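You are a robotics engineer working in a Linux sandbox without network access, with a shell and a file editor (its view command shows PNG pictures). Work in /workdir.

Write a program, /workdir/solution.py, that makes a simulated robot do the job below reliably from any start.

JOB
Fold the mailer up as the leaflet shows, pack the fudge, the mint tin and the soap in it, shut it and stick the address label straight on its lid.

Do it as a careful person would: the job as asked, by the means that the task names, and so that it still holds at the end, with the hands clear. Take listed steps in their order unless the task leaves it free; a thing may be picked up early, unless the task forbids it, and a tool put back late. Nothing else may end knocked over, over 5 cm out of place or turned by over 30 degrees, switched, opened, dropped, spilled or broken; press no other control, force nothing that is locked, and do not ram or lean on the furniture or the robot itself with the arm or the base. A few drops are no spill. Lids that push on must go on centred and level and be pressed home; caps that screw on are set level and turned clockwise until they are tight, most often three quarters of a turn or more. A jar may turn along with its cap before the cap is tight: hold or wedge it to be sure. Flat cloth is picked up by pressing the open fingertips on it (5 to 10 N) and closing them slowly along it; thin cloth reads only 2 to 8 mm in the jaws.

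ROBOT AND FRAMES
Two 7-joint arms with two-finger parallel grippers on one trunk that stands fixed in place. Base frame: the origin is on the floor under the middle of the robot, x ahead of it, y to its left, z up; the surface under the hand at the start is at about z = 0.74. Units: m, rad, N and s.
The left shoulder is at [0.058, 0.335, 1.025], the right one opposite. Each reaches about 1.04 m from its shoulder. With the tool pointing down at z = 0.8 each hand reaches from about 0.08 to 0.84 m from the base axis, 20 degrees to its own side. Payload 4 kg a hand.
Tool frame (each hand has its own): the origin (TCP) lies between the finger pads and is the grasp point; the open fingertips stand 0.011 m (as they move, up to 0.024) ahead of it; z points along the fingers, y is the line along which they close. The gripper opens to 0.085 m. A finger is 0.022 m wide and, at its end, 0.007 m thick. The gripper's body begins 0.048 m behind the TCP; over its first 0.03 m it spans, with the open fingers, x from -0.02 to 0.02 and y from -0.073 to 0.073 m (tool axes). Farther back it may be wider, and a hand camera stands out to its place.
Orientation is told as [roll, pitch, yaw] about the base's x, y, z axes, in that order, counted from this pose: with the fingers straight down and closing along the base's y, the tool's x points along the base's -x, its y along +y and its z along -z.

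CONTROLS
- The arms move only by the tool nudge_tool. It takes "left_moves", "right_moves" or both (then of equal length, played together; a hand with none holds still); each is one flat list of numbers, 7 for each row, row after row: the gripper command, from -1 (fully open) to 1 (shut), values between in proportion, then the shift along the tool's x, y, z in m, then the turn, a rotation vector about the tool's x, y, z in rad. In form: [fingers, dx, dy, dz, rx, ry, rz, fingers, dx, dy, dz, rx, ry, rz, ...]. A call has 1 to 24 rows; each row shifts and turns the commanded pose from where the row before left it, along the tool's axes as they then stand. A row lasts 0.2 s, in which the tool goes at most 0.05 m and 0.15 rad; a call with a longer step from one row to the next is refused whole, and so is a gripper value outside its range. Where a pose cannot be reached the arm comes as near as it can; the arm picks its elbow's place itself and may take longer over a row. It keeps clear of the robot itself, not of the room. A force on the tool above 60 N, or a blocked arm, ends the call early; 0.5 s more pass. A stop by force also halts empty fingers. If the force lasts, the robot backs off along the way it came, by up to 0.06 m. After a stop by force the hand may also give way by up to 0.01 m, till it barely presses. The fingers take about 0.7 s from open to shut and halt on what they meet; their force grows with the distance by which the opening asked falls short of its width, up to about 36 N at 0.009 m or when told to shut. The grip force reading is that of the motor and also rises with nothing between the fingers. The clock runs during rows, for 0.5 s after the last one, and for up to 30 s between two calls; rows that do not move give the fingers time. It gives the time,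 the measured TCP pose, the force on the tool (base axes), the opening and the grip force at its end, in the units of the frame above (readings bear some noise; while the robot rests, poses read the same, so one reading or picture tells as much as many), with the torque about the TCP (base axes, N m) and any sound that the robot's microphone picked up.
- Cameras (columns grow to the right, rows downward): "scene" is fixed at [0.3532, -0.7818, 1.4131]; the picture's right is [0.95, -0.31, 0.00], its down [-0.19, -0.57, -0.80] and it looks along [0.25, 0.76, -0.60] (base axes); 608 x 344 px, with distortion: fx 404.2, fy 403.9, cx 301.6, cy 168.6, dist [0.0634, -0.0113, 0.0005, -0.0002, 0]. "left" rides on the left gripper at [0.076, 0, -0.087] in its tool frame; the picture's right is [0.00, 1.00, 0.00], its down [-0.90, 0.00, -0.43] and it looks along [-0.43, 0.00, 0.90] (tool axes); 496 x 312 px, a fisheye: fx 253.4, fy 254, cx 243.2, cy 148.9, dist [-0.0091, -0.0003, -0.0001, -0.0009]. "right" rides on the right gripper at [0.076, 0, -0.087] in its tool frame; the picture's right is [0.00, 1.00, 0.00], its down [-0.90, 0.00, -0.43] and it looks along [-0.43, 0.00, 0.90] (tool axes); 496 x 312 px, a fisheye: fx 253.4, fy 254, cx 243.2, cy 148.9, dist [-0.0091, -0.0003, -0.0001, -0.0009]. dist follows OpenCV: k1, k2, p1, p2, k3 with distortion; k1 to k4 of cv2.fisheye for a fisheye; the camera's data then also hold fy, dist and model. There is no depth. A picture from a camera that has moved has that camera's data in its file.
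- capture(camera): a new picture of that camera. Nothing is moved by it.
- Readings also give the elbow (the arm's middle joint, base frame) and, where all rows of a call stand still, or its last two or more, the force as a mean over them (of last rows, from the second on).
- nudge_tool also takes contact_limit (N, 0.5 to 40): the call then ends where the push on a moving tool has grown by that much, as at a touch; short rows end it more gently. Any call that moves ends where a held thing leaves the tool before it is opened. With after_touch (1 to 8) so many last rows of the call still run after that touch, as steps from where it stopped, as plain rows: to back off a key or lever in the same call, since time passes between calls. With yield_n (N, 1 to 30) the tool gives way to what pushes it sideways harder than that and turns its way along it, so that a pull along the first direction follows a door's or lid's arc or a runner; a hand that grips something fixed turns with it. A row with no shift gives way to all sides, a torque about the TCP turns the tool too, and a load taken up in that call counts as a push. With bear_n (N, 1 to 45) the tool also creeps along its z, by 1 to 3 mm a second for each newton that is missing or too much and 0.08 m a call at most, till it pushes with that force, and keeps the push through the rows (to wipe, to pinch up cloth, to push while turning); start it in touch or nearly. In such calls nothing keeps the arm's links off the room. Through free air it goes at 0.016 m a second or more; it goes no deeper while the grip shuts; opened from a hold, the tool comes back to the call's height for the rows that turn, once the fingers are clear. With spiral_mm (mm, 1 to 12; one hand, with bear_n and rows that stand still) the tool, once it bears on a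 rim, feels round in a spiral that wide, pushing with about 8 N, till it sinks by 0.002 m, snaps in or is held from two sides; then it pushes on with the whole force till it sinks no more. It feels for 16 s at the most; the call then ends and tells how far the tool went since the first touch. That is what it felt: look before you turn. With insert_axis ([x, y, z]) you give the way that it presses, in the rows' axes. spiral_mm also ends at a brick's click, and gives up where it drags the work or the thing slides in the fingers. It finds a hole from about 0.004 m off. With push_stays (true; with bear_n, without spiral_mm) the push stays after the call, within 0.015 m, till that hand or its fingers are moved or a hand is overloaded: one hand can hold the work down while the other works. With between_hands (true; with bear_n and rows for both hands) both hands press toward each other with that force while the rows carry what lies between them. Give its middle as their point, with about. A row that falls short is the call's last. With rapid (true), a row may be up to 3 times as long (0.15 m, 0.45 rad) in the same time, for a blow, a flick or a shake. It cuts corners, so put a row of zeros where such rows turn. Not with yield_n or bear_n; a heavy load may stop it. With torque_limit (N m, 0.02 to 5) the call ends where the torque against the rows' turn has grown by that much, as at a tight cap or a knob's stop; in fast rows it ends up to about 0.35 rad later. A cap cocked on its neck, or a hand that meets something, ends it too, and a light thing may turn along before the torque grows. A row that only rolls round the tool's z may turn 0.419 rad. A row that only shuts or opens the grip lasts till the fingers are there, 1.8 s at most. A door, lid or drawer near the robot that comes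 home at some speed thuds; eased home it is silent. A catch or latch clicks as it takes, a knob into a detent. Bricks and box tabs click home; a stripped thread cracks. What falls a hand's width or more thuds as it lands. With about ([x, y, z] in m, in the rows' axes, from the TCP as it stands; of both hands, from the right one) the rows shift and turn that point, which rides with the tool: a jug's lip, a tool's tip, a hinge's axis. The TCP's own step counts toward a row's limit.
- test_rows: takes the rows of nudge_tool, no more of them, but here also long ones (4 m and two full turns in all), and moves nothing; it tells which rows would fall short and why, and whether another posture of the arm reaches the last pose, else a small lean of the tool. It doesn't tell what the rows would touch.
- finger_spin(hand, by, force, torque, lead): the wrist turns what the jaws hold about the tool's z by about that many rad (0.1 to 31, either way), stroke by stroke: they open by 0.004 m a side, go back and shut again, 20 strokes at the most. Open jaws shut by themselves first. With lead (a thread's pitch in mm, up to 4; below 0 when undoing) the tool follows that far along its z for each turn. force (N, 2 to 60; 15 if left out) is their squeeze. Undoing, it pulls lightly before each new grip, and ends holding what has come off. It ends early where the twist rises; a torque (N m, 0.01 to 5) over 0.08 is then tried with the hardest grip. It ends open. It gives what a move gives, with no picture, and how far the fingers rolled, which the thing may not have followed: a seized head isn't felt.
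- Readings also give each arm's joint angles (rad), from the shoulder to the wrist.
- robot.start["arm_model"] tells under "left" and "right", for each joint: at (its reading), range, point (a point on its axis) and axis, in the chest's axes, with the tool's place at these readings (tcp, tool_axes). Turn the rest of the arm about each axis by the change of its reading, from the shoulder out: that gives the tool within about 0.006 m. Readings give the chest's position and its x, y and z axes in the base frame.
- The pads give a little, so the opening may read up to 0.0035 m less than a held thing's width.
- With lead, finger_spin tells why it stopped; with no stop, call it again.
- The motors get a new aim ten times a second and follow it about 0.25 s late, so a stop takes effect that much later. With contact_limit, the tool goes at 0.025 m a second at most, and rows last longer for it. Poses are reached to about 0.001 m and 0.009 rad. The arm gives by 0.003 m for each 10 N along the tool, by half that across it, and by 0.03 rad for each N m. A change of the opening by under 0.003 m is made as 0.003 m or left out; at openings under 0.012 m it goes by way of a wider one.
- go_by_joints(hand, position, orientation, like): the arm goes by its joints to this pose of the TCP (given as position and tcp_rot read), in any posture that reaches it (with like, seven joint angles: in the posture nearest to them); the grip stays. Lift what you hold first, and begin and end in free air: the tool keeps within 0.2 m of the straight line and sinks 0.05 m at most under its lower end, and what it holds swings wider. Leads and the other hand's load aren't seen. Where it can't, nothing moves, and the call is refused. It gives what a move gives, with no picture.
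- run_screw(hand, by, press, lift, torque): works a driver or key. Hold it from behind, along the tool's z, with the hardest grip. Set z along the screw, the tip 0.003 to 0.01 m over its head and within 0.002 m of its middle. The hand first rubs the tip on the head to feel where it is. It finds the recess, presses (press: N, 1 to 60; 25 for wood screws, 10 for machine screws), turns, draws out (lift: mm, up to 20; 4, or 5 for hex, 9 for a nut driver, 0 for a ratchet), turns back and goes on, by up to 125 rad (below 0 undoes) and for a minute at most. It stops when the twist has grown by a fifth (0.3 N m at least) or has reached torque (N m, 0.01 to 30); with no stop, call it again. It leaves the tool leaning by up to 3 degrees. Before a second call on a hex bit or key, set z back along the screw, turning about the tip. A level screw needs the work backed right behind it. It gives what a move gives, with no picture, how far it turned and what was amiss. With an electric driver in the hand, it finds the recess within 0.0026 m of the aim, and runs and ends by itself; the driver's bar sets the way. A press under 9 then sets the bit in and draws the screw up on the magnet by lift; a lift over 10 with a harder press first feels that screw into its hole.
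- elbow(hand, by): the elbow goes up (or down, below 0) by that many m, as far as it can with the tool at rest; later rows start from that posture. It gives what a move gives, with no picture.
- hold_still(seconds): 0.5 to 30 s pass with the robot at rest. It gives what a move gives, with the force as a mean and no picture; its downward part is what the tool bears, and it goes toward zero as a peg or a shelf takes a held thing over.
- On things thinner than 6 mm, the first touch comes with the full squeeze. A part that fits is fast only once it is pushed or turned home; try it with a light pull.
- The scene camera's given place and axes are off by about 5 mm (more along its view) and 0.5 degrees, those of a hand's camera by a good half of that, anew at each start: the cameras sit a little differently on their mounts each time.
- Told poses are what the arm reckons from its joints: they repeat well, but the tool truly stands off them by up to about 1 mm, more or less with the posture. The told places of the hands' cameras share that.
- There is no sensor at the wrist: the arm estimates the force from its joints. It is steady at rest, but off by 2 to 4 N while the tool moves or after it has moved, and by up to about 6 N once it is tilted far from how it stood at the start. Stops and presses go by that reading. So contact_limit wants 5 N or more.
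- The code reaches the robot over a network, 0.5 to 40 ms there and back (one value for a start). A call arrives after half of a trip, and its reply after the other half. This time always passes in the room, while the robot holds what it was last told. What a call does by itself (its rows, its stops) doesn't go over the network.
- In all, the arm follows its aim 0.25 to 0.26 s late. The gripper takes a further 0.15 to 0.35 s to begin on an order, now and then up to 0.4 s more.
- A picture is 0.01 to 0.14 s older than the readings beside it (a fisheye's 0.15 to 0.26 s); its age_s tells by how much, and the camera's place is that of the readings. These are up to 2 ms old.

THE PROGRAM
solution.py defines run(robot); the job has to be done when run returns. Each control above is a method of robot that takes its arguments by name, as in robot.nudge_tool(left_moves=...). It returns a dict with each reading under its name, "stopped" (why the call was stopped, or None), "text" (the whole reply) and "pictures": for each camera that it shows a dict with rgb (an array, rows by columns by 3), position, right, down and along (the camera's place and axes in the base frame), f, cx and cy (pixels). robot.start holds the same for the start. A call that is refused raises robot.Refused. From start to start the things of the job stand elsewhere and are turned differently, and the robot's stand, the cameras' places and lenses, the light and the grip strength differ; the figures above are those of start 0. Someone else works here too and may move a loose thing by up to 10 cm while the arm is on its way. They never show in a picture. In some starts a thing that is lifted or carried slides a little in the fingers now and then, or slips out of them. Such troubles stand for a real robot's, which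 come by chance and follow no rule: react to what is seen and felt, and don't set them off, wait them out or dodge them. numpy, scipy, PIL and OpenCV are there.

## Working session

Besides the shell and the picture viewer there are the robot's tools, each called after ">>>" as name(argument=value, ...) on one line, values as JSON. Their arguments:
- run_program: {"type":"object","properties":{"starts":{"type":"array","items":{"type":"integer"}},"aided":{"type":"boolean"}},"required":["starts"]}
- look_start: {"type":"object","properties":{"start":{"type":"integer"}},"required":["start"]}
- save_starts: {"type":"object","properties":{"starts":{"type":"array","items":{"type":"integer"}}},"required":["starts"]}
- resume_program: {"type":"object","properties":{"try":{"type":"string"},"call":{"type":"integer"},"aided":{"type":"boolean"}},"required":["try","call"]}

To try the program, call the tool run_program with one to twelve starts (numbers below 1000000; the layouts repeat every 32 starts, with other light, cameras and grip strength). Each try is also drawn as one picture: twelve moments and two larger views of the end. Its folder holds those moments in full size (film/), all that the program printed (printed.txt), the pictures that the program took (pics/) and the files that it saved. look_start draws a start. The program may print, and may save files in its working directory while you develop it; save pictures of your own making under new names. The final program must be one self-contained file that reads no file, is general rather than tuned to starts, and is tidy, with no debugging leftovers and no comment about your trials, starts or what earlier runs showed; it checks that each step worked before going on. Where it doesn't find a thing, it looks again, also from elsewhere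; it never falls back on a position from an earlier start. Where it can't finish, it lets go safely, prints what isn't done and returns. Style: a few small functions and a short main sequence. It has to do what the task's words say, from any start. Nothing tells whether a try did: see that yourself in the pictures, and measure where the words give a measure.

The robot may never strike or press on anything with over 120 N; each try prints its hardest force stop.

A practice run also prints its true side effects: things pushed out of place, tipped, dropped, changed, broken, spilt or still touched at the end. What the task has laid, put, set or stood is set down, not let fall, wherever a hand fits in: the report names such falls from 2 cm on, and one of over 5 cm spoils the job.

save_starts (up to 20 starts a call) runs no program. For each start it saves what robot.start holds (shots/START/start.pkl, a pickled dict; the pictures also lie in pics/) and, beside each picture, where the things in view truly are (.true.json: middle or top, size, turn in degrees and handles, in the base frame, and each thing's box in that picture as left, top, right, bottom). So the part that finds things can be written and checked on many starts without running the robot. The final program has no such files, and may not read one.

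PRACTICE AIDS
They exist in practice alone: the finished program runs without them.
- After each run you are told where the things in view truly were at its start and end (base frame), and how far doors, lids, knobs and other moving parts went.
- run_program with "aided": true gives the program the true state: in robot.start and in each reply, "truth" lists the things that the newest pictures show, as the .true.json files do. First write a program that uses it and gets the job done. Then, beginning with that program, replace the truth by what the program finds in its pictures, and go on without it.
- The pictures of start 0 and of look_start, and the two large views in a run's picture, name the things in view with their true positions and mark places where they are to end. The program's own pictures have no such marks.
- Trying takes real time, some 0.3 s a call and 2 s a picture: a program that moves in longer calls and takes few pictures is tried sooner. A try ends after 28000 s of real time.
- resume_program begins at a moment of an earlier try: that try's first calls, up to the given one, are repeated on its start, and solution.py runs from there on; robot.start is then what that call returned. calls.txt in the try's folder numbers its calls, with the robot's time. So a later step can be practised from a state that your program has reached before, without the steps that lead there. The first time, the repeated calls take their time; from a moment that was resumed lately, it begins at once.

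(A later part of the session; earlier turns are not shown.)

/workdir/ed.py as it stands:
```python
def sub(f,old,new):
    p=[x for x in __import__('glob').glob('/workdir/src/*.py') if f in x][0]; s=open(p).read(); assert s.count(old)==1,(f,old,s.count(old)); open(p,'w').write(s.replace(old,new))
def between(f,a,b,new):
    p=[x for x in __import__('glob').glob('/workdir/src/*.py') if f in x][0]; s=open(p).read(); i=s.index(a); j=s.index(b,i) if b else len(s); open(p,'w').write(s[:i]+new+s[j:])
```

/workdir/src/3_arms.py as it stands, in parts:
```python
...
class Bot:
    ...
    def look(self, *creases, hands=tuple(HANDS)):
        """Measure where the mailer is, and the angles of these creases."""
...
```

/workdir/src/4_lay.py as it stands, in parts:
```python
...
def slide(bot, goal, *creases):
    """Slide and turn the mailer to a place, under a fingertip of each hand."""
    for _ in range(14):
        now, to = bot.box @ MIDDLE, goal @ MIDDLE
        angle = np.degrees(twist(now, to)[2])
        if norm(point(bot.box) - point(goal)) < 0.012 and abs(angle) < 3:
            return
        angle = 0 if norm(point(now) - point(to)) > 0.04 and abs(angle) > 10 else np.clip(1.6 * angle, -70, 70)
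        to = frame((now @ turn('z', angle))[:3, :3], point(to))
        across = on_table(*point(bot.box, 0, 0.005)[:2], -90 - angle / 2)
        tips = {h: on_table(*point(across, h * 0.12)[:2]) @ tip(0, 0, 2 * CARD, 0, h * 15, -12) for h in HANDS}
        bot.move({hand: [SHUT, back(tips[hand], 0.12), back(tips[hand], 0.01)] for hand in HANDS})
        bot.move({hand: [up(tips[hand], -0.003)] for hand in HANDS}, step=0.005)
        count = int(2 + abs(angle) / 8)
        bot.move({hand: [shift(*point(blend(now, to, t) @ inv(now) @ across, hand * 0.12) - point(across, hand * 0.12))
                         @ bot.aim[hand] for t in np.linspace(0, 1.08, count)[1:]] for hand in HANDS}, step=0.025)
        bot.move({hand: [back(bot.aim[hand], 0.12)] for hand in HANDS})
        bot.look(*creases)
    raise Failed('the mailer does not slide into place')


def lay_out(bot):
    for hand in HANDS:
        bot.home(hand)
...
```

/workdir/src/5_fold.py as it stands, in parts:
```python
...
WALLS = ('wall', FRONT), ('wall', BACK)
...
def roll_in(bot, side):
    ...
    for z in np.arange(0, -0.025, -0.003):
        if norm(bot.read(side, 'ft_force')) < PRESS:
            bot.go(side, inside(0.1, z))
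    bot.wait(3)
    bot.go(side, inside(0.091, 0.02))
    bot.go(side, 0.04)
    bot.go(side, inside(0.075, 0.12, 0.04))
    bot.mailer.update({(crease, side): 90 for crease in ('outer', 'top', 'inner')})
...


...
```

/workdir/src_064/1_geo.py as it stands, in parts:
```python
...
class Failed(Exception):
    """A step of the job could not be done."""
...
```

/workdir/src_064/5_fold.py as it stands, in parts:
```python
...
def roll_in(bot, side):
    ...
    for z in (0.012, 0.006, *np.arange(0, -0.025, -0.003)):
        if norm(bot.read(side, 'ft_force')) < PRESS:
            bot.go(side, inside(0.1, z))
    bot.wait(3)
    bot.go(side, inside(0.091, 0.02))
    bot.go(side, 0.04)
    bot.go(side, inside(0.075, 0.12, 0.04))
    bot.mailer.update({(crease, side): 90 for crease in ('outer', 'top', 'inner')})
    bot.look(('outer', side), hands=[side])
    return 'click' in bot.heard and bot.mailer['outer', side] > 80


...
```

```bash
cd /workdir && python3 - <<'E'
from ed import *
sub('5', """    bot.look(('outer', side), hands=[side])
    return 'click' in bot.heard and bot.mailer['outer', side] > 80""", """    bot.look(*WALLS, ('outer', side), hands=[side])
    return 'click' in bot.heard and bot.mailer['outer', side] > 72""")
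sub('4', """    raise Failed('the mailer does not slide into place')



def lay_out""", """    raise Failed('the mailer does not slide into place')


def lay_out""")
E
./mk2; ls runs | tail -30
```

```text
1233 lines
062_start120
062_start97
062_start99
063_start103
063_start104
063_start110
065_start102
065_start103
065_start104
065_start106
065_start107
065_start109
065_start110
065_start111
065_start112
065_start97
065_start98
065_start99
066_start109
067_start98
068_start109
069_start98
070_start109
071_start98
072_start98
073_start98
074_start98
075_start109
076_start98
077_start98
```

>>> run_program(starts=[113,114,115,116,117,118,119,121,122,123,124,125], aided=true)

```text
start 113: the program ran to its end; ended at 1044 s after 585 calls; force stops 0; side effects: none; picture: runs/078_start113/film.png
truly, at the start (base frame, m): mailer middle [0.527, 0.079, 0.741], turned -103.0 degrees; fudge middle [0.626, 0.457, 0.748], turned -88.0 degrees; mailer inside top [0.531, 0.078, 0.743], turned -103.0 degrees; mint tin middle [0.707, 0.326, 0.748], turned 136.0 degrees; soap middle [0.455, 0.33, 0.748], turned 109.0 degrees; address label middle [0.519, -0.302, 0.816], turned -127.0 degrees; mailer right wall top middle [0.489, -0.087, 0.741], turned to 0.0 degrees (shut 90.0, open 0.0); mailer right outer wall middle [0.498, -0.05, 0.741], turned to -0.0 degrees (shut 90.0, open 0.0); mailer right back ear middle [0.59, -0.059, 0.741], turned to 0.0 degrees (shut 90.0, open 0.0); mailer right inner wall middle [0.481, -0.124, 0.741], turned to 0.0 degrees (shut 90.0, open 0.0); mailer right front ear middle [0.411, -0.019, 0.741], turned to -0.0 degrees (shut 90.0, open 0.0); mailer right lid wing middle [0.683, -0.072, 0.741], turned to 0.0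 degrees (shut 90.0, open 0.0); mailer back wall middle [0.619, 0.059, 0.741], turned to -0.0 degrees (shut 90.0, open 0.0); label feeder middle [0.545, -0.322, 0.777], turned -127.0 degrees; mailer front wall middle [0.436, 0.1, 0.741], turned to 0.0 degrees (shut 90.0, open 0.0); mailer lid middle [0.708, 0.038, 0.741], turned to -0.0 degrees (shut 90.0, open 0.0)
truly, at the end (base frame, m): address label middle [0.532, -0.001, 0.81], turned -92.0 degrees
truly, parts that move: mailer right wall top turns from 90 (shut) to 0 (open) degrees: 0 at the start, 0 to 94 on the way, 90.9 at the end; mailer right outer wall turns from 90 (shut) to 0 (open) degrees: -0 at the start, -0 to 90.5 on the way, 89.6 at the end; mailer right back ear turns from 90 (shut) to 0 (open) degrees: 0 at the start, -4.2 to 151.6 on the way, 89.5 at the end; mailer right inner wall turns from 90 (shut) to 0 (open) degrees: 0 at the start, -0.1 to 154.6 on the way, 88.5 at the end; mailer right front ear turns from 90 (shut) to 0 (open) degrees: -0 at the start, -6.1 to 156.1 on the way, 89.6 at the end; mailer right lid wing turns from 90 (shut) to 0 (open) degrees: 0 at the start, 0 to 155.6 on the way, 91.8 at the end; mailer back wall turns from 90 (shut) to 0 (open) degrees: -0 at the start, -0 to 143.3 on the way, 90.8 at the end; mailer front wall turns from 90 (shut) to 0 (open) degrees: 0 at the start, 0 to 144.2 on the way, 89.4 at the end

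start 114: the program ran to its end; ended at 1115 s after 608 calls; force stops 0; side effects: none; picture: runs/078_start114/film.png
truly, at the start (base frame, m): mailer middle [0.634, 0.065, 0.741], turned 140.0 degrees; fudge middle [0.733, 0.349, 0.748], turned 84.0 degrees; mailer inside top [0.631, 0.062, 0.743], turned 140.0 degrees; mint tin middle [0.508, 0.338, 0.748], turned -108.0 degrees; soap middle [0.456, 0.428, 0.748], turned 169.0 degrees; address label middle [0.518, -0.36, 0.816], turned -90.0 degrees; mailer right lid wing middle [0.429, -0.007, 0.741], turned to 0.0 degrees (shut 90.0, open 0.0); mailer tuck flap middle [0.46, -0.146, 0.741], turned to -0.0 degrees (shut 90.0, open 0.0); mailer lid middle [0.516, -0.078, 0.741], turned to -0.0 degrees (shut 90.0, open 0.0); mailer right back ear middle [0.482, 0.071, 0.741], turned to 0.0 degrees (shut 90.0, open 0.0); mailer right front ear middle [0.599, 0.213, 0.741], turned to -0.0 degrees (shut 90.0, open 0.0); mailer right inner wall middle [0.473, 0.197, 0.741], turned to 0.0 degrees (shut 90.0, open 0.0); mailer back wall middle [0.574, -0.007, 0.741], turned to -0.0 degrees (shut 90.0, open 0.0); mailer right wall top middle [0.502, 0.174, 0.741], turned to 0.0 degrees (shut 90.0, open 0.0); mailer right outer wall middle [0.531, 0.15, 0.741], turned to -0.0 degrees (shut 90.0, open 0.0); mailer left lid wing middle [0.603, -0.15, 0.741], turned to 0.0 degrees (shut 90.0, open 0.0)
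truly, at the end (base frame, m): address label middle [0.535, 0.003, 0.811], turned -90.0 degrees
truly, parts that move: mailer right lid wing turns from 90 (shut) to 0 (open) degrees: 0 at the start, 0 to 156.8 on the way, 92.3 at the end; mailer tuck flap turns from 90 (shut) to 0 (open) degrees: -0 at the start, -0 to 128.1 on the way, 88.2 at the end; mailer lid turns from 90 (shut) to 0 (open) degrees: -0 at the start, -4 to 91.5 on the way, 91.4 at the end; mailer right back ear turns from 90 (shut) to 0 (open) degrees: 0 at the start, -5.9 to 152.9 on the way, 89.5 at the end; mailer right front ear turns from 90 (shut) to 0 (open) degrees: -0 at the start, -5.8 to 155.3 on the way, 89.6 at the end; mailer right inner wall turns from 90 (shut) to 0 (open) degrees: 0 at the start, 0 to 154.5 on the way, 88.9 at the end; mailer back wall turns from 90 (shut) to 0 (open) degrees: -0 at the start, -0 to 143.9 on the way, 90.3 at the end; mailer right wall top turns from 90 (shut) to 0 (open) degrees: 0 at the start, 0 to 94 on the way, 90.5 at the end

start 115: the program ran to its end; ended at 949 s after 518 calls; force stops 0; side effects: none; picture: runs/078_start115/film.png
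truly, at the start (base frame, m): mailer middle [0.55, -0.092, 0.741], turned -77.0 degrees; fudge middle [0.611, 0.241, 0.748], turned -161.0 degrees; mailer inside top [0.554, -0.091, 0.743], turned -77.0 degrees; mint tin middle [0.575, 0.364, 0.748], turned 138.0 degrees; soap middle [0.728, 0.177, 0.748], turned 177.0 degrees; address label middle [0.718, -0.457, 0.816], turned -52.0 degrees; mailer right front ear middle [0.488, -0.231, 0.741], turned to -0.0 degrees (shut 90.0, open 0.0); mailer right outer wall middle [0.58, -0.222, 0.741], turned to -0.0 degrees (shut 90.0, open 0.0); mailer front wall middle [0.46, -0.113, 0.741], turned to 0.0 degrees (shut 90.0, open 0.0); mailer right wall top middle [0.588, -0.259, 0.741], turned to 0.0 degrees (shut 90.0, open 0.0); mailer left inner wall middle [0.504, 0.111, 0.741], turned to 0.0 degrees (shut 90.0, open 0.0); mailer right inner wall middle [0.597, -0.295, 0.741], turned to 0.0 degrees (shut 90.0, open 0.0); mailer left wall top middle [0.512, 0.075, 0.741], turned to 0.0 degrees (shut 90.0, open 0.0); mailer right back ear middle [0.667, -0.19, 0.741], turned to 0.0 degrees (shut 90.0, open 0.0); mailer left outer wall middle [0.521, 0.038, 0.741], turned to -0.0 degrees (shut 90.0, open 0.0); mailer left front ear middle [0.434, 0.006, 0.741], turned to -0.0 degrees (shut 90.0, open 0.0)
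truly, at the end (base frame, m): address label middle [0.718, -0.457, 0.816], turned -52.0 degrees
truly, parts that move: mailer right front ear turns from 90 (shut) to 0 (open) degrees: -0 at the start, -5.3 to 157.2 on the way, 89.5 at the end; mailer right outer wall turns from 90 (shut) to 0 (open) degrees: -0 at the start, -0 to 90.5 on the way, 89.6 at the end; mailer front wall turns from 90 (shut) to 0 (open) degrees: 0 at the start, 0 to 143.9 on the way, 89.3 at the end; mailer right wall top turns from 90 (shut) to 0 (open) degrees: 0 at the start, 0 to 92.5 on the way, 90.7 at the end; mailer left inner wall turns from 90 (shut) to 0 (open) degrees: 0 at the start, 0 to 154.5 on the way, 89.3 at the end; mailer right inner wall turns from 90 (shut) to 0 (open) degrees: 0 at the start, -0.1 to 154.6 on the way, 88.7 at the end; mailer left wall top turns from 90 (shut) to 0 (open) degrees: 0 at the start, 0 to 94.1 on the way, 90.1 at the end; mailer right back ear turns from 90 (shut) to 0 (open) degrees: 0 at the start, -4.9 to 151.7 on the way, 89.5 at the end
Stopped: a pose is out of reach. Not done: label mailer

start 116: the program ran to its end; ended at 1007 s after 551 calls; force stops 0; side effects: none; picture: runs/078_start116/film.png
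truly, at the start (base frame, m): mailer middle [0.602, 0.019, 0.741], turned -127.0 degrees; fudge middle [0.805, 0.319, 0.748], turned -144.0 degrees; mailer inside top [0.605, 0.017, 0.743], turned -127.0 degrees; mint tin middle [0.631, 0.282, 0.748], turned 61.0 degrees; soap middle [0.536, 0.377, 0.748], turned 87.0 degrees; address label middle [0.609, -0.344, 0.816], turned -88.0 degrees; mailer right wall top middle [0.5, -0.117, 0.741], turned to 0.0 degrees (shut 90.0, open 0.0); mailer right inner wall middle [0.477, -0.147, 0.741], turned to 0.0 degrees (shut 90.0, open 0.0); mailer right outer wall middle [0.522, -0.087, 0.741], turned to -0.0 degrees (shut 90.0, open 0.0); mailer right back ear middle [0.603, -0.133, 0.741], turned to 0.0 degrees (shut 90.0, open 0.0); mailer right front ear middle [0.456, -0.022, 0.741], turned to -0.0 degrees (shut 90.0, open 0.0); mailer right lid wing middle [0.683, -0.182, 0.741], turned to 0.0 degrees (shut 90.0, open 0.0); label feeder middle [0.642, -0.343, 0.777], turned -88.0 degrees; mailer back wall middle [0.677, -0.037, 0.741], turned to -0.0 degrees (shut 90.0, open 0.0); mailer front wall middle [0.528, 0.075, 0.741], turned to 0.0 degrees (shut 90.0, open 0.0); mailer lid middle [0.751, -0.092, 0.741], turned to -0.0 degrees (shut 90.0, open 0.0)
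truly, at the end (base frame, m): address label middle [0.534, 0.001, 0.81], turned -91.0 degrees
truly, parts that move: mailer right wall top turns from 90 (shut) to 0 (open) degrees: 0 at the start, 0 to 94 on the way, 90.4 at the end; mailer right inner wall turns from 90 (shut) to 0 (open) degrees: 0 at the start, -0.1 to 154.5 on the way, 89 at the end; mailer right outer wall turns from 90 (shut) to 0 (open) degrees: -0 at the start, -0 to 90.5 on the way, 89.6 at the end; mailer right back ear turns from 90 (shut) to 0 (open) degrees: 0 at the start, -5.7 to 151.4 on the way, 89.5 at the end; mailer right front ear turns from 90 (shut) to 0 (open) degrees: -0 at the start, -3.6 to 157.8 on the way, 89.6 at the end; mailer right lid wing turns from 90 (shut) to 0 (open) degrees: 0 at the start, 0 to 155.2 on the way, 91.5 at the end; mailer back wall turns from 90 (shut) to 0 (open) degrees: -0 at the start, -0 to 143.8 on the way, 90.6 at the end; mailer front wall turns from 90 (shut) to 0 (open) degrees: 0 at the start, 0 to 143.5 on the way, 89.4 at the end

start 117: the program ran to its end; ended at 1011 s after 563 calls; force stops 0; side effects: none; picture: runs/078_start117/film.png
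truly, at the start (base frame, m): mailer middle [0.505, -0.048, 0.741], turned -54.0 degrees; fudge middle [0.374, 0.287, 0.748], turned 60.0 degrees; mailer inside top [0.509, -0.045, 0.743], turned -54.0 degrees; mint tin middle [0.698, 0.299, 0.748], turned -178.0 degrees; soap middle [0.53, 0.321, 0.748], turned -82.0 degrees; address label middle [0.548, -0.394, 0.816], turned -113.0 degrees; mailer right front ear middle [0.503, -0.2, 0.741], turned to -0.0 degrees (shut 90.0, open 0.0); mailer right outer wall middle [0.584, -0.155, 0.741], turned to -0.0 degrees (shut 90.0, open 0.0); mailer right wall top middle [0.606, -0.185, 0.741], turned to 0.0 degrees (shut 90.0, open 0.0); mailer front wall middle [0.43, -0.103, 0.741], turned to 0.0 degrees (shut 90.0, open 0.0); mailer right inner wall middle [0.629, -0.215, 0.741], turned to 0.0 degrees (shut 90.0, open 0.0); mailer left lid wing middle [0.588, 0.153, 0.741], turned to 0.0 degrees (shut 90.0, open 0.0); mailer right back ear middle [0.651, -0.091, 0.741], turned to 0.0 degrees (shut 90.0, open 0.0); mailer left back ear middle [0.508, 0.105, 0.741], turned to 0.0 degrees (shut 90.0, open 0.0); mailer back wall middle [0.581, 0.008, 0.741], turned to -0.0 degrees (shut 90.0, open 0.0); mailer left inner wall middle [0.382, 0.12, 0.741], turned to 0.0 degrees (shut 90.0, open 0.0)
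truly, at the end (base frame, m): address label middle [0.533, 0.002, 0.81], turned -91.0 degrees
truly, parts that move: mailer right front ear turns from 90 (shut) to 0 (open) degrees: -0 at the start, -1.1 to 156.4 on the way, 89.6 at the end; mailer right outer wall turns from 90 (shut) to 0 (open) degrees: -0 at the start, -0 to 90.5 on the way, 89.6 at the end; mailer right wall top turns from 90 (shut) to 0 (open) degrees: 0 at the start, 0 to 94 on the way, 90.2 at the end; mailer front wall turns from 90 (shut) to 0 (open) degrees: 0 at the start, 0 to 143.4 on the way, 89.4 at the end; mailer right inner wall turns from 90 (shut) to 0 (open) degrees: 0 at the start, -0.1 to 154.5 on the way, 89.2 at the end; mailer left lid wing turns from 90 (shut) to 0 (open) degrees: 0 at the start, 0 to 159.2 on the way, 89.2 at the end; mailer right back ear turns from 90 (shut) to 0 (open) degrees: 0 at the start, -4.8 to 151.8 on the way, 89.5 at the end; mailer left back ear turns from 90 (shut) to 0 (open) degrees: 0 at the start, -17.6 to 150.4 on the way, 89.5 at the end

start 118: the program ran to its end; ended at 371 s after 261 calls; force stops 0; side effects: none; picture: runs/078_start118/film.png
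truly, at the start (base frame, m): mailer middle [0.519, -0.096, 0.741], turned -101.0 degrees; fudge middle [0.762, 0.332, 0.748], turned 163.0 degrees; mailer inside top [0.523, -0.097, 0.743], turned -101.0 degrees; mint tin middle [0.61, 0.315, 0.748], turned 33.0 degrees; soap middle [0.802, 0.154, 0.748], turned 66.0 degrees; address label middle [0.694, -0.358, 0.816], turned -111.0 degrees; mailer left inner wall middle [0.56, 0.108, 0.741], turned to 0.0 degrees (shut 90.0, open 0.0); mailer left wall top middle [0.553, 0.071, 0.741], turned to 0.0 degrees (shut 90.0, open 0.0); mailer right front ear middle [0.405, -0.197, 0.741], turned to -0.0 degrees (shut 90.0, open 0.0); mailer front wall middle [0.428, -0.078, 0.741], turned to 0.0 degrees (shut 90.0, open 0.0); mailer right outer wall middle [0.493, -0.227, 0.741], turned to -0.0 degrees (shut 90.0, open 0.0); mailer left front ear middle [0.453, 0.041, 0.741], turned to -0.0 degrees (shut 90.0, open 0.0); mailer right wall top middle [0.486, -0.264, 0.741], turned to 0.0 degrees (shut 90.0, open 0.0); mailer left outer wall middle [0.545, 0.034, 0.741], turned to -0.0 degrees (shut 90.0, open 0.0); mailer right inner wall middle [0.478, -0.3, 0.741], turned to 0.0 degrees (shut 90.0, open 0.0); mailer right back ear middle [0.586, -0.233, 0.741], turned to 0.0 degrees (shut 90.0, open 0.0)
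truly, at the end (base frame, m): mailer middle [0.519, -0.096, 0.741], turned -101.0 degrees; fudge middle [0.762, 0.332, 0.748], turned 163.0 degrees; mailer inside top [0.523, -0.097, 0.743], turned -101.0 degrees; mint tin middle [0.644, 0.399, 0.748], turned 33.0 degrees; soap middle [0.816, 0.149, 0.748], turned 71.0 degrees; address label middle [0.694, -0.358, 0.816], turned -111.0 degrees
truly, parts that move: mailer left inner wall turns from 90 (shut) to 0 (open) degrees: 0 at the start, 0 to 0 on the way, 0 at the end; mailer left wall top turns from 90 (shut) to 0 (open) degrees: 0 at the start, 0 to 0 on the way, 0 at the end; mailer right front ear turns from 90 (shut) to 0 (open) degrees: -0 at the start, -0 to -0 on the way, -0 at the end; mailer front wall turns from 90 (shut) to 0 (open) degrees: 0 at the start, 0 to 0 on the way, 0 at the end; mailer right outer wall turns from 90 (shut) to 0 (open) degrees: -0 at the start, -0 to -0 on the way, -0 at the end; mailer left front ear turns from 90 (shut) to 0 (open) degrees: -0 at the start, -0 to -0 on the way, -0 at the end; mailer right wall top turns from 90 (shut) to 0 (open) degrees: 0 at the start, 0 to 0 on the way, 0 at the end; mailer left outer wall turns from 90 (shut) to 0 (open) degrees: -0 at the start, -0 to -0 on the way, -0 at the end
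Stopped: the goods are in the way. Not done: lay out, fold tray, pack goods, shut mailer, label mailer

start 119: the program ran to its end; ended at 1093 s after 607 calls; force stops 0; side effects: none; picture: runs/078_start119/film.png
truly, at the start (base frame, m): mailer middle [0.607, -0.022, 0.741], turned 56.0 degrees; fudge middle [0.747, 0.353, 0.748], turned -156.0 degrees; mailer inside top [0.603, -0.019, 0.743], turned 56.0 degrees; mint tin middle [0.533, 0.402, 0.748], turned -68.0 degrees; soap middle [0.448, 0.457, 0.748], turned -89.0 degrees; address label middle [0.523, -0.341, 0.816], turned -119.0 degrees; mailer left outer wall middle [0.532, -0.132, 0.741], turned to -0.0 degrees (shut 90.0, open 0.0); mailer left wall top middle [0.511, -0.163, 0.741], turned to 0.0 degrees (shut 90.0, open 0.0); mailer left inner wall middle [0.49, -0.194, 0.741], turned to 0.0 degrees (shut 90.0, open 0.0); mailer left back ear middle [0.462, -0.071, 0.741], turned to 0.0 degrees (shut 90.0, open 0.0); mailer left front ear middle [0.615, -0.174, 0.741], turned to -0.0 degrees (shut 90.0, open 0.0); mailer back wall middle [0.529, 0.031, 0.741], turned to -0.0 degrees (shut 90.0, open 0.0); mailer front wall middle [0.684, -0.074, 0.741], turned to 0.0 degrees (shut 90.0, open 0.0); mailer left lid wing middle [0.39, -0.011, 0.741], turned to 0.0 degrees (shut 90.0, open 0.0); label feeder middle [0.551, -0.357, 0.777], turned -119.0 degrees; mailer right lid wing middle [0.516, 0.176, 0.741], turned to 0.0 degrees (shut 90.0, open 0.0)
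truly, at the end (base frame, m): address label middle [0.529, 0.003, 0.81], turned -91.0 degrees
truly, parts that move: mailer left outer wall turns from 90 (shut) to 0 (open) degrees: -0 at the start, -0 to 90.5 on the way, 89.6 at the end; mailer left wall top turns from 90 (shut) to 0 (open) degrees: 0 at the start, 0 to 92.7 on the way, 90.2 at the end; mailer left inner wall turns from 90 (shut) to 0 (open) degrees: 0 at the start, 0 to 154.3 on the way, 89.2 at the end; mailer left back ear turns from 90 (shut) to 0 (open) degrees: 0 at the start, -17.5 to 149.7 on the way, 89.5 at the end; mailer left front ear turns from 90 (shut) to 0 (open) degrees: -0 at the start, -17.8 to 156.7 on the way, 89.5 at the end; mailer back wall turns from 90 (shut) to 0 (open) degrees: -0 at the start, -0 to 143.1 on the way, 90.3 at the end; mailer front wall turns from 90 (shut) to 0 (open) degrees: 0 at the start, -0.1 to 143.3 on the way, 89.4 at the end; mailer left lid wing turns from 90 (shut) to 0 (open) degrees: 0 at the start, 0 to 159 on the way, 89.2 at the end

start 121: the program ran to its end; ended at 1089 s after 615 calls; force stops 0; side effects: none; picture: runs/078_start121/film.png
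truly, at the start (base frame, m): mailer middle [0.53, 0.167, 0.741], turned -140.0 degrees; fudge middle [0.514, 0.49, 0.748], turned -5.0 degrees; mailer inside top [0.532, 0.164, 0.743], turned -140.0 degrees; mint tin middle [0.672, 0.433, 0.748], turned -62.0 degrees; soap middle [0.423, 0.365, 0.748], turned -6.0 degrees; address label middle [0.577, -0.295, 0.816], turned -80.0 degrees; mailer right inner wall middle [0.37, 0.033, 0.741], turned to 0.0 degrees (shut 90.0, open 0.0); mailer right wall top middle [0.399, 0.057, 0.741], turned to -0.0 degrees (shut 90.0, open 0.0); mailer right outer wall middle [0.428, 0.081, 0.741], turned to -0.0 degrees (shut 90.0, open 0.0); mailer right back ear middle [0.496, 0.018, 0.741], turned to 0.0 degrees (shut 90.0, open 0.0); mailer left front ear middle [0.563, 0.315, 0.741], turned to -0.0 degrees (shut 90.0, open 0.0); mailer right front ear middle [0.377, 0.159, 0.741], turned to -0.0 degrees (shut 90.0, open 0.0); mailer right lid wing middle [0.563, -0.048, 0.741], turned to 0.0 degrees (shut 90.0, open 0.0); mailer front wall middle [0.469, 0.238, 0.741], turned to 0.0 degrees (shut 90.0, open 0.0); mailer back wall middle [0.59, 0.095, 0.741], turned to -0.0 degrees (shut 90.0, open 0.0); mailer left outer wall middle [0.631, 0.252, 0.741], turned to -0.0 degrees (shut 90.0, open 0.0)
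truly, at the end (base frame, m): address label middle [0.532, 0.001, 0.81], turned -92.0 degrees
truly, parts that move: mailer right inner wall turns from 90 (shut) to 0 (open) degrees: 0 at the start, 0 to 154.5 on the way, 88.3 at the end; mailer right wall top turns from 90 (shut) to 0 (open) degrees: -0 at the start, -0 to 94 on the way, 91.1 at the end; mailer right outer wall turns from 90 (shut) to 0 (open) degrees: -0 at the start, -0 to 90.5 on the way, 89.6 at the end; mailer right back ear turns from 90 (shut) to 0 (open) degrees: 0 at the start, -5.4 to 152.8 on the way, 89.5 at the end; mailer left front ear turns from 90 (shut) to 0 (open) degrees: -0 at the start, -17.6 to 156.1 on the way, 89.5 at the end; mailer right front ear turns from 90 (shut) to 0 (open) degrees: -0 at the start, -5.5 to 155.8 on the way, 89.6 at the end; mailer right lid wing turns from 90 (shut) to 0 (open) degrees: 0 at the start, 0 to 156.5 on the way, 92.1 at the end; mailer front wall turns from 90 (shut) to 0 (open) degrees: 0 at the start, 0 to 144 on the way, 89.4 at the end

start 122: the program ran to its end; ended at 1063 s after 586 calls; force stops 0; side effects: none; picture: runs/078_start122/film.png
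truly, at the start (base frame, m): mailer middle [0.606, -0.095, 0.741], turned 7.0 degrees; fudge middle [0.677, 0.324, 0.748], turned 30.0 degrees; mailer inside top [0.605, -0.091, 0.743], turned 7.0 degrees; mint tin middle [0.521, 0.367, 0.748], turned -12.0 degrees; soap middle [0.447, 0.269, 0.748], turned -15.0 degrees; address label middle [0.592, -0.445, 0.816], turned -63.0 degrees; mailer left front ear middle [0.497, -0.202, 0.741], turned to -0.0 degrees (shut 90.0, open 0.0); mailer left outer wall middle [0.474, -0.112, 0.741], turned to -0.0 degrees (shut 90.0, open 0.0); mailer left wall top middle [0.436, -0.116, 0.741], turned to 0.0 degrees (shut 90.0, open 0.0); mailer front wall middle [0.617, -0.188, 0.741], turned to 0.0 degrees (shut 90.0, open 0.0); mailer left inner wall middle [0.399, -0.121, 0.741], turned to 0.0 degrees (shut 90.0, open 0.0); mailer left back ear middle [0.474, -0.019, 0.741], turned to 0.0 degrees (shut 90.0, open 0.0); mailer back wall middle [0.594, -0.002, 0.741], turned to -0.0 degrees (shut 90.0, open 0.0); mailer right front ear middle [0.737, -0.172, 0.741], turned to -0.0 degrees (shut 90.0, open 0.0); mailer tuck flap middle [0.572, 0.176, 0.741], turned to -0.0 degrees (shut 90.0, open 0.0); mailer right outer wall middle [0.738, -0.079, 0.741], turned to -0.0 degrees (shut 90.0, open 0.0)
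truly, at the end (base frame, m): address label middle [0.534, 0.0, 0.811], turned -91.0 degrees
truly, parts that move: mailer left front ear turns from 90 (shut) to 0 (open) degrees: -0 at the start, -16.5 to 155.2 on the way, 89.5 at the end; mailer left outer wall turns from 90 (shut) to 0 (open) degrees: -0 at the start, -0 to 90.5 on the way, 89.6 at the end; mailer left wall top turns from 90 (shut) to 0 (open) degrees: 0 at the start, 0 to 91.9 on the way, 87.2 at the end; mailer front wall turns from 90 (shut) to 0 (open) degrees: 0 at the start, -0.1 to 143.2 on the way, 89.4 at the end; mailer left inner wall turns from 90 (shut) to 0 (open) degrees: 0 at the start, 0 to 154.6 on the way, 92.2 at the end; mailer left back ear turns from 90 (shut) to 0 (open) degrees: 0 at the start, -17.5 to 150 on the way, 89.5 at the end; mailer back wall turns from 90 (shut) to 0 (open) degrees: -0 at the start, -0 to 143.5 on the way, 90.7 at the end; mailer right front ear turns from 90 (shut) to 0 (open) degrees: -0 at the start, -1.1 to 158.3 on the way, 89.6 at the end

start 123: the program ran to its end; ended at 1000 s after 536 calls; force stops 0; side effects: none; picture: runs/078_start123/film.png
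truly, at the start (base frame, m): mailer middle [0.471, 0.101, 0.741], turned -88.0 degrees; fudge middle [0.661, 0.3, 0.748], turned -17.0 degrees; mailer inside top [0.475, 0.101, 0.743], turned -88.0 degrees; mint tin middle [0.512, 0.459, 0.748], turned -68.0 degrees; soap middle [0.376, 0.459, 0.748], turned -82.0 degrees; address label middle [0.487, -0.299, 0.816], turned -119.0 degrees; mailer left inner wall middle [0.464, 0.309, 0.741], turned to 0.0 degrees (shut 90.0, open 0.0); mailer right front ear middle [0.383, -0.024, 0.741], turned to -0.0 degrees (shut 90.0, open 0.0); mailer left wall top middle [0.465, 0.271, 0.741], turned to 0.0 degrees (shut 90.0, open 0.0); mailer front wall middle [0.378, 0.098, 0.741], turned to 0.0 degrees (shut 90.0, open 0.0); mailer right outer wall middle [0.475, -0.032, 0.741], turned to -0.0 degrees (shut 90.0, open 0.0); mailer right wall top middle [0.477, -0.07, 0.741], turned to 0.0 degrees (shut 90.0, open 0.0); mailer left back ear middle [0.559, 0.225, 0.741], turned to 0.0 degrees (shut 90.0, open 0.0); mailer left outer wall middle [0.466, 0.234, 0.741], turned to -0.0 degrees (shut 90.0, open 0.0); mailer right inner wall middle [0.478, -0.107, 0.741], turned to 0.0 degrees (shut 90.0, open 0.0); mailer left lid wing middle [0.653, 0.22, 0.741], turned to 0.0 degrees (shut 90.0, open 0.0)
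truly, at the end (base frame, m): address label middle [0.533, 0.003, 0.81], turned -90.0 degrees
truly, parts that move: mailer left inner wall turns from 90 (shut) to 0 (open) degrees: 0 at the start, 0 to 154.4 on the way, 90.1 at the end; mailer right front ear turns from 90 (shut) to 0 (open) degrees: -0 at the start, -4.3 to 156.8 on the way, 89.6 at the end; mailer left wall top turns from 90 (shut) to 0 (open) degrees: 0 at the start, 0 to 94 on the way, 89.3 at the end; mailer front wall turns from 90 (shut) to 0 (open) degrees: 0 at the start, 0 to 143.6 on the way, 89.4 at the end; mailer right outer wall turns from 90 (shut) to 0 (open) degrees: -0 at the start, -0 to 90.5 on the way, 89.6 at the end; mailer right wall top turns from 90 (shut) to 0 (open) degrees: 0 at the start, 0 to 94 on the way, 90.6 at the end; mailer left back ear turns from 90 (shut) to 0 (open) degrees: 0 at the start, -17.5 to 152.1 on the way, 89.5 at the end; mailer left outer wall turns from 90 (shut) to 0 (open) degrees: -0 at the start, -0 to 90.5 on the way, 89.6 at the end

start 124: the program ran to its end; ended at 998 s after 557 calls; force stops 0; side effects: none; picture: runs/078_start124/film.png
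truly, at the start (base frame, m): mailer middle [0.549, -0.076, 0.741], turned -91.0 degrees; fudge middle [0.7, 0.194, 0.748], turned -53.0 degrees; mailer inside top [0.553, -0.076, 0.743], turned -91.0 degrees; mint tin middle [0.514, 0.283, 0.748], turned 151.0 degrees; soap middle [0.485, 0.404, 0.748], turned 100.0 degrees; address label middle [0.487, -0.401, 0.816], turned -122.0 degrees; mailer front wall middle [0.456, -0.074, 0.741], turned to 0.0 degrees (shut 90.0, open 0.0); mailer right front ear middle [0.454, -0.195, 0.741], turned to -0.0 degrees (shut 90.0, open 0.0); mailer right outer wall middle [0.546, -0.209, 0.741], turned to -0.0 degrees (shut 90.0, open 0.0); mailer right wall top middle [0.545, -0.247, 0.741], turned to 0.0 degrees (shut 90.0, open 0.0); mailer left inner wall middle [0.554, 0.132, 0.741], turned to 0.0 degrees (shut 90.0, open 0.0); mailer left front ear middle [0.46, 0.048, 0.741], turned to -0.0 degrees (shut 90.0, open 0.0); mailer right inner wall middle [0.545, -0.284, 0.741], turned to 0.0 degrees (shut 90.0, open 0.0); mailer left wall top middle [0.553, 0.095, 0.741], turned to 0.0 degrees (shut 90.0, open 0.0); mailer back wall middle [0.643, -0.078, 0.741], turned to -0.0 degrees (shut 90.0, open 0.0); mailer right back ear middle [0.639, -0.199, 0.741], turned to 0.0 degrees (shut 90.0, open 0.0)
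truly, at the end (base frame, m): address label middle [0.531, 0.004, 0.81], turned -90.0 degrees
truly, parts that move: mailer front wall turns from 90 (shut) to 0 (open) degrees: 0 at the start, 0 to 143.3 on the way, 89.4 at the end; mailer right front ear turns from 90 (shut) to 0 (open) degrees: -0 at the start, -1.1 to 156.4 on the way, 89.5 at the end; mailer right outer wall turns from 90 (shut) to 0 (open) degrees: -0 at the start, -0 to 90.5 on the way, 89.6 at the end; mailer right wall top turns from 90 (shut) to 0 (open) degrees: 0 at the start, 0 to 94 on the way, 90.6 at the end; mailer left inner wall turns from 90 (shut) to 0 (open) degrees: 0 at the start, 0 to 154.4 on the way, 89.9 at the end; mailer left front ear turns from 90 (shut) to 0 (open) degrees: -0 at the start, -16.5 to 156 on the way, 89.5 at the end; mailer right inner wall turns from 90 (shut) to 0 (open) degrees: 0 at the start, -0.2 to 154.5 on the way, 88.8 at the end; mailer left wall top turns from 90 (shut) to 0 (open) degrees: 0 at the start, 0 to 94.1 on the way, 89.6 at the end

start 125: the program ran to its end; ended at 1047 s after 579 calls; force stops 0; side effects: none; picture: runs/078_start125/film.png
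truly, at the start (base frame, m): mailer middle [0.521, 0.125, 0.741], turned -160.0 degrees; fudge middle [0.665, 0.348, 0.748], turned -90.0 degrees; mailer inside top [0.523, 0.121, 0.743], turned -160.0 degrees; mint tin middle [0.503, 0.395, 0.748], turned 24.0 degrees; soap middle [0.618, 0.467, 0.748], turned 88.0 degrees; address label middle [0.53, -0.287, 0.816], turned -53.0 degrees; mailer right back ear middle [0.438, -0.003, 0.741], turned to 0.0 degrees (shut 90.0, open 0.0); mailer right wall top middle [0.36, 0.067, 0.741], turned to -0.0 degrees (shut 90.0, open 0.0); mailer right inner wall middle [0.325, 0.054, 0.741], turned to -0.0 degrees (shut 90.0, open 0.0); mailer right outer wall middle [0.396, 0.08, 0.741], turned to -0.0 degrees (shut 90.0, open 0.0); mailer front wall middle [0.489, 0.213, 0.741], turned to 0.0 degrees (shut 90.0, open 0.0); mailer left front ear middle [0.604, 0.253, 0.741], turned to -0.0 degrees (shut 90.0, open 0.0); mailer right lid wing middle [0.478, -0.088, 0.741], turned to 0.0 degrees (shut 90.0, open 0.0); mailer right front ear middle [0.376, 0.17, 0.741], turned to -0.0 degrees (shut 90.0, open 0.0); mailer back wall middle [0.553, 0.037, 0.741], turned to -0.0 degrees (shut 90.0, open 0.0); mailer lid middle [0.584, -0.049, 0.741], turned to -0.0 degrees (shut 90.0, open 0.0)
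truly, at the end (base frame, m): address label middle [0.532, 0.001, 0.81], turned -92.0 degrees
truly, parts that move: mailer right back ear turns from 90 (shut) to 0 (open) degrees: 0 at the start, -6.2 to 153.3 on the way, 89.5 at the end; mailer right wall top turns from 90 (shut) to 0 (open) degrees: -0 at the start, -0 to 94 on the way, 90.9 at the end; mailer right inner wall turns from 90 (shut) to 0 (open) degrees: -0 at the start, -0 to 154.6 on the way, 88.5 at the end; mailer right outer wall turns from 90 (shut) to 0 (open) degrees: -0 at the start, -0 to 90.5 on the way, 89.6 at the end; mailer front wall turns from 90 (shut) to 0 (open) degrees: 0 at the start, -0.1 to 143.7 on the way, 89.4 at the end; mailer left front ear turns from 90 (shut) to 0 (open) degrees: -0 at the start, -17.3 to 156.1 on the way, 89.5 at the end; mailer right lid wing turns from 90 (shut) to 0 (open) degrees: 0 at the start, 0 to 156.2 on the way, 92.3 at the end; mailer right front ear turns from 90 (shut) to 0 (open) degrees: -0 at the start, -16.3 to 155.9 on the way, 89.5 at the end
```

```bash
cd /workdir; cp -r src src_078; tail -22 runs/078_start115/log.txt | cut -c1-300; echo; cut -c1-330 runs/078_start118/log.txt | head -60
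```

```text
== pack('fudge',) call 441 t767
== pack_goods call 441 t767
  look 447 t776 (529,21,-89.5) q0.99 err 0.1,0.5,0.5 Lid=-0/-0
  look 457 t807 (530,22,-89.4) q1.00 err 0.4,0.6,-0.4 Lid=1/2 T=61/60
== fold_flap() call 457 t807
  look 464 t830 (530,21,-89.5) q0.99 err -0.0,0.1,0.5 Lid=-3/-1 Lw=89
== fold_wing(-1,) call 464 t830
  look 470 t838 (531,21,-89.3) q0.99 err 0.8,-0.0,-0.3 Lid=-3 T=61/60 Lw=96/92 Rw=1/0
  look 476 t848 (531,23,-89.6) q0.98 err 1.6,0.6,0.4 Lid=-2/-1
  look 483 t872 (531,23,-88.9) q0.94 err 1.2,-0.1,0.1 Lid=-3/-1 Rw=89
== fold_wing(1,) call 483 t872
  look 489 t881 (533,23,-90.4) q0.99 err 0.9,-0.5,0.6 Lid=-2 T=61/60 Lw=90/85 Rw=97/93
== wings call 489 t881
   >> 503 shut_lid:1003 stopped in row 3 (right hand): the held thing left the tool; the commanded pose is now the measured one
  look 509 t932 (532,24,-90.7) q1.00 err 0.3,-0.3,0.3 Lid=90
== shut_lid() call 509 t932
== shut_mailer call 509 t932
   best [0.71, 0.4]
   >> 516 reach_label:1041 right hand out of reach, approached as far as the arm can: row 12 (row 12: joint 7 at its end (1 is at the shoulder); short by 0.026 m and 0.0 rad)
FAILED run:1157 label_mailer:1132 until:850 <genexpr>:850 stick_label:1110 reach_label:1041 go:417 move:412 play:400 a pose is out of reach
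== end call 518 t949
real 1392

   calibrate 0.9913 [ 1.7 -0.5  2.6 -2.5 -3.1 -4.5 -0.1 -0.1  0.1 -0.1  0.3 -0. ]
   plan [ 408.   596.   724.8 -292.6   82.4]
   goods {mint tin:{x:0.6103 y:0.3143 yaw:-147.7 agreement:1} soap:{x:0.8022 y:0.1515 yaw:-115.5 agreement:1} fudge:{x:0.7644 y:0.3297 yaw:-17.01 agreement:1}}
   best [0.86]
   squeeze mint tin 2 17
   goods {mint tin:{x:0.6449 y:0.3999 yaw:-146.9 agreement:1} soap:{x:0.8028 y:0.1528 yaw:-109.6 agreement:1} fudge:{x:0.7637 y:0.3305 yaw:-17.03 agreement:1}}
   >> 54 squeeze:550 stopped in row 2 (left hand): the held thing left the tool; the commanded pose is now the measured one
   squeeze soap 2 0.1
   squeeze soap 2.15 0.5
   squeeze soap 2.3 0.3
   squeeze soap 2.45 0.4
   squeeze soap 2.6 0.4
   squeeze soap 2.75 0
   squeeze soap 2.9 0.9
   squeeze soap 3.05 0.1
   squeeze soap 3.2 0.5
   best [0.88]
   squeeze soap 2 1.2
   squeeze soap 2.15 1.6
   goods {mint tin:{x:0.645 y:0.3991 yaw:-146.8 agreement:1} soap:{x:0.8079 y:0.1505 yaw:-109.2 agreement:1} fudge:{x:0.7636 y:0.3302 yaw:-16.89 agreement:1}}
   best [0.86]
   squeeze soap 2 0.3
   squeeze soap 2.15 1.3
   goods {mint tin:{x:0.6449 y:0.3997 yaw:-146.6 agreement:1} soap:{x:0.8127 y:0.1471 yaw:-90.17 agreement:1} fudge:{x:0.7639 y:0.3304 yaw:-17.07 agreement:1}}
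   best [0.88]
   squeeze soap 2 0.7
   squeeze soap 2.15 1.9
   best [0.68]
   best [0.67]
   goods {mint tin:{x:0.645 y:0.3989 yaw:-147.1 agreement:1} soap:{x:0.8086 y:0.1497 yaw:-120.5 agreement:1} fudge:{x:0.7638 y:0.3299 yaw:-17.28 agreement:1}}
   squeeze soap 2 2.7
   goods {mint tin:{x:0.645 y:0.3994 yaw:-145.5 agreement:1} soap:{x:0.8109 y:0.1501 yaw:-107.9 agreement:1} fudge:{x:0.7636 y:0.3303 yaw:-17.31 agreement:1}}
   best [0.8]
   >> 165 squeeze:550 stopped in row 2 (left hand): the held thing left the tool; the commanded pose is now the measured one
   squeeze soap 2 0
   squeeze soap 2.15 0.3
   squeeze soap 2.3 0.8
   squeeze soap 2.45 0
   squeeze soap 2.6 0.1
   squeeze soap 2.75 0
   squeeze soap 2.9 0.1
   squeeze soap 3.05 0.1
   squeeze soap 3.2 0.6
   best [0.67]
   best [0.84]
   squeeze soap 2 0.4
   squeeze soap 2.15 1.5
   goods {mint tin:{x:0.6453 y:0.3991 yaw:-146.7 agreement:1} soap:{x:0.8156 y:0.1474 yaw:-106.5 agreement:1} fudge:{x:0.7642 y:0.3301 yaw:-17.03 agreement:1}}
   best [0.86]
   squeeze soap 2 0.8
   squeeze soap 2.15 0.6
   squeeze soap 2.3 1.1
   squeeze soap 2.45 0.5
   squeeze soap 2.6 0
   squeeze soap 2.75 0
   squeeze soap 2.9 0.4
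   squeeze soap 3.05 0.5
   squeeze soap 3.2 0.1
   best [0.84]
   squeeze soap 2 1.4
```

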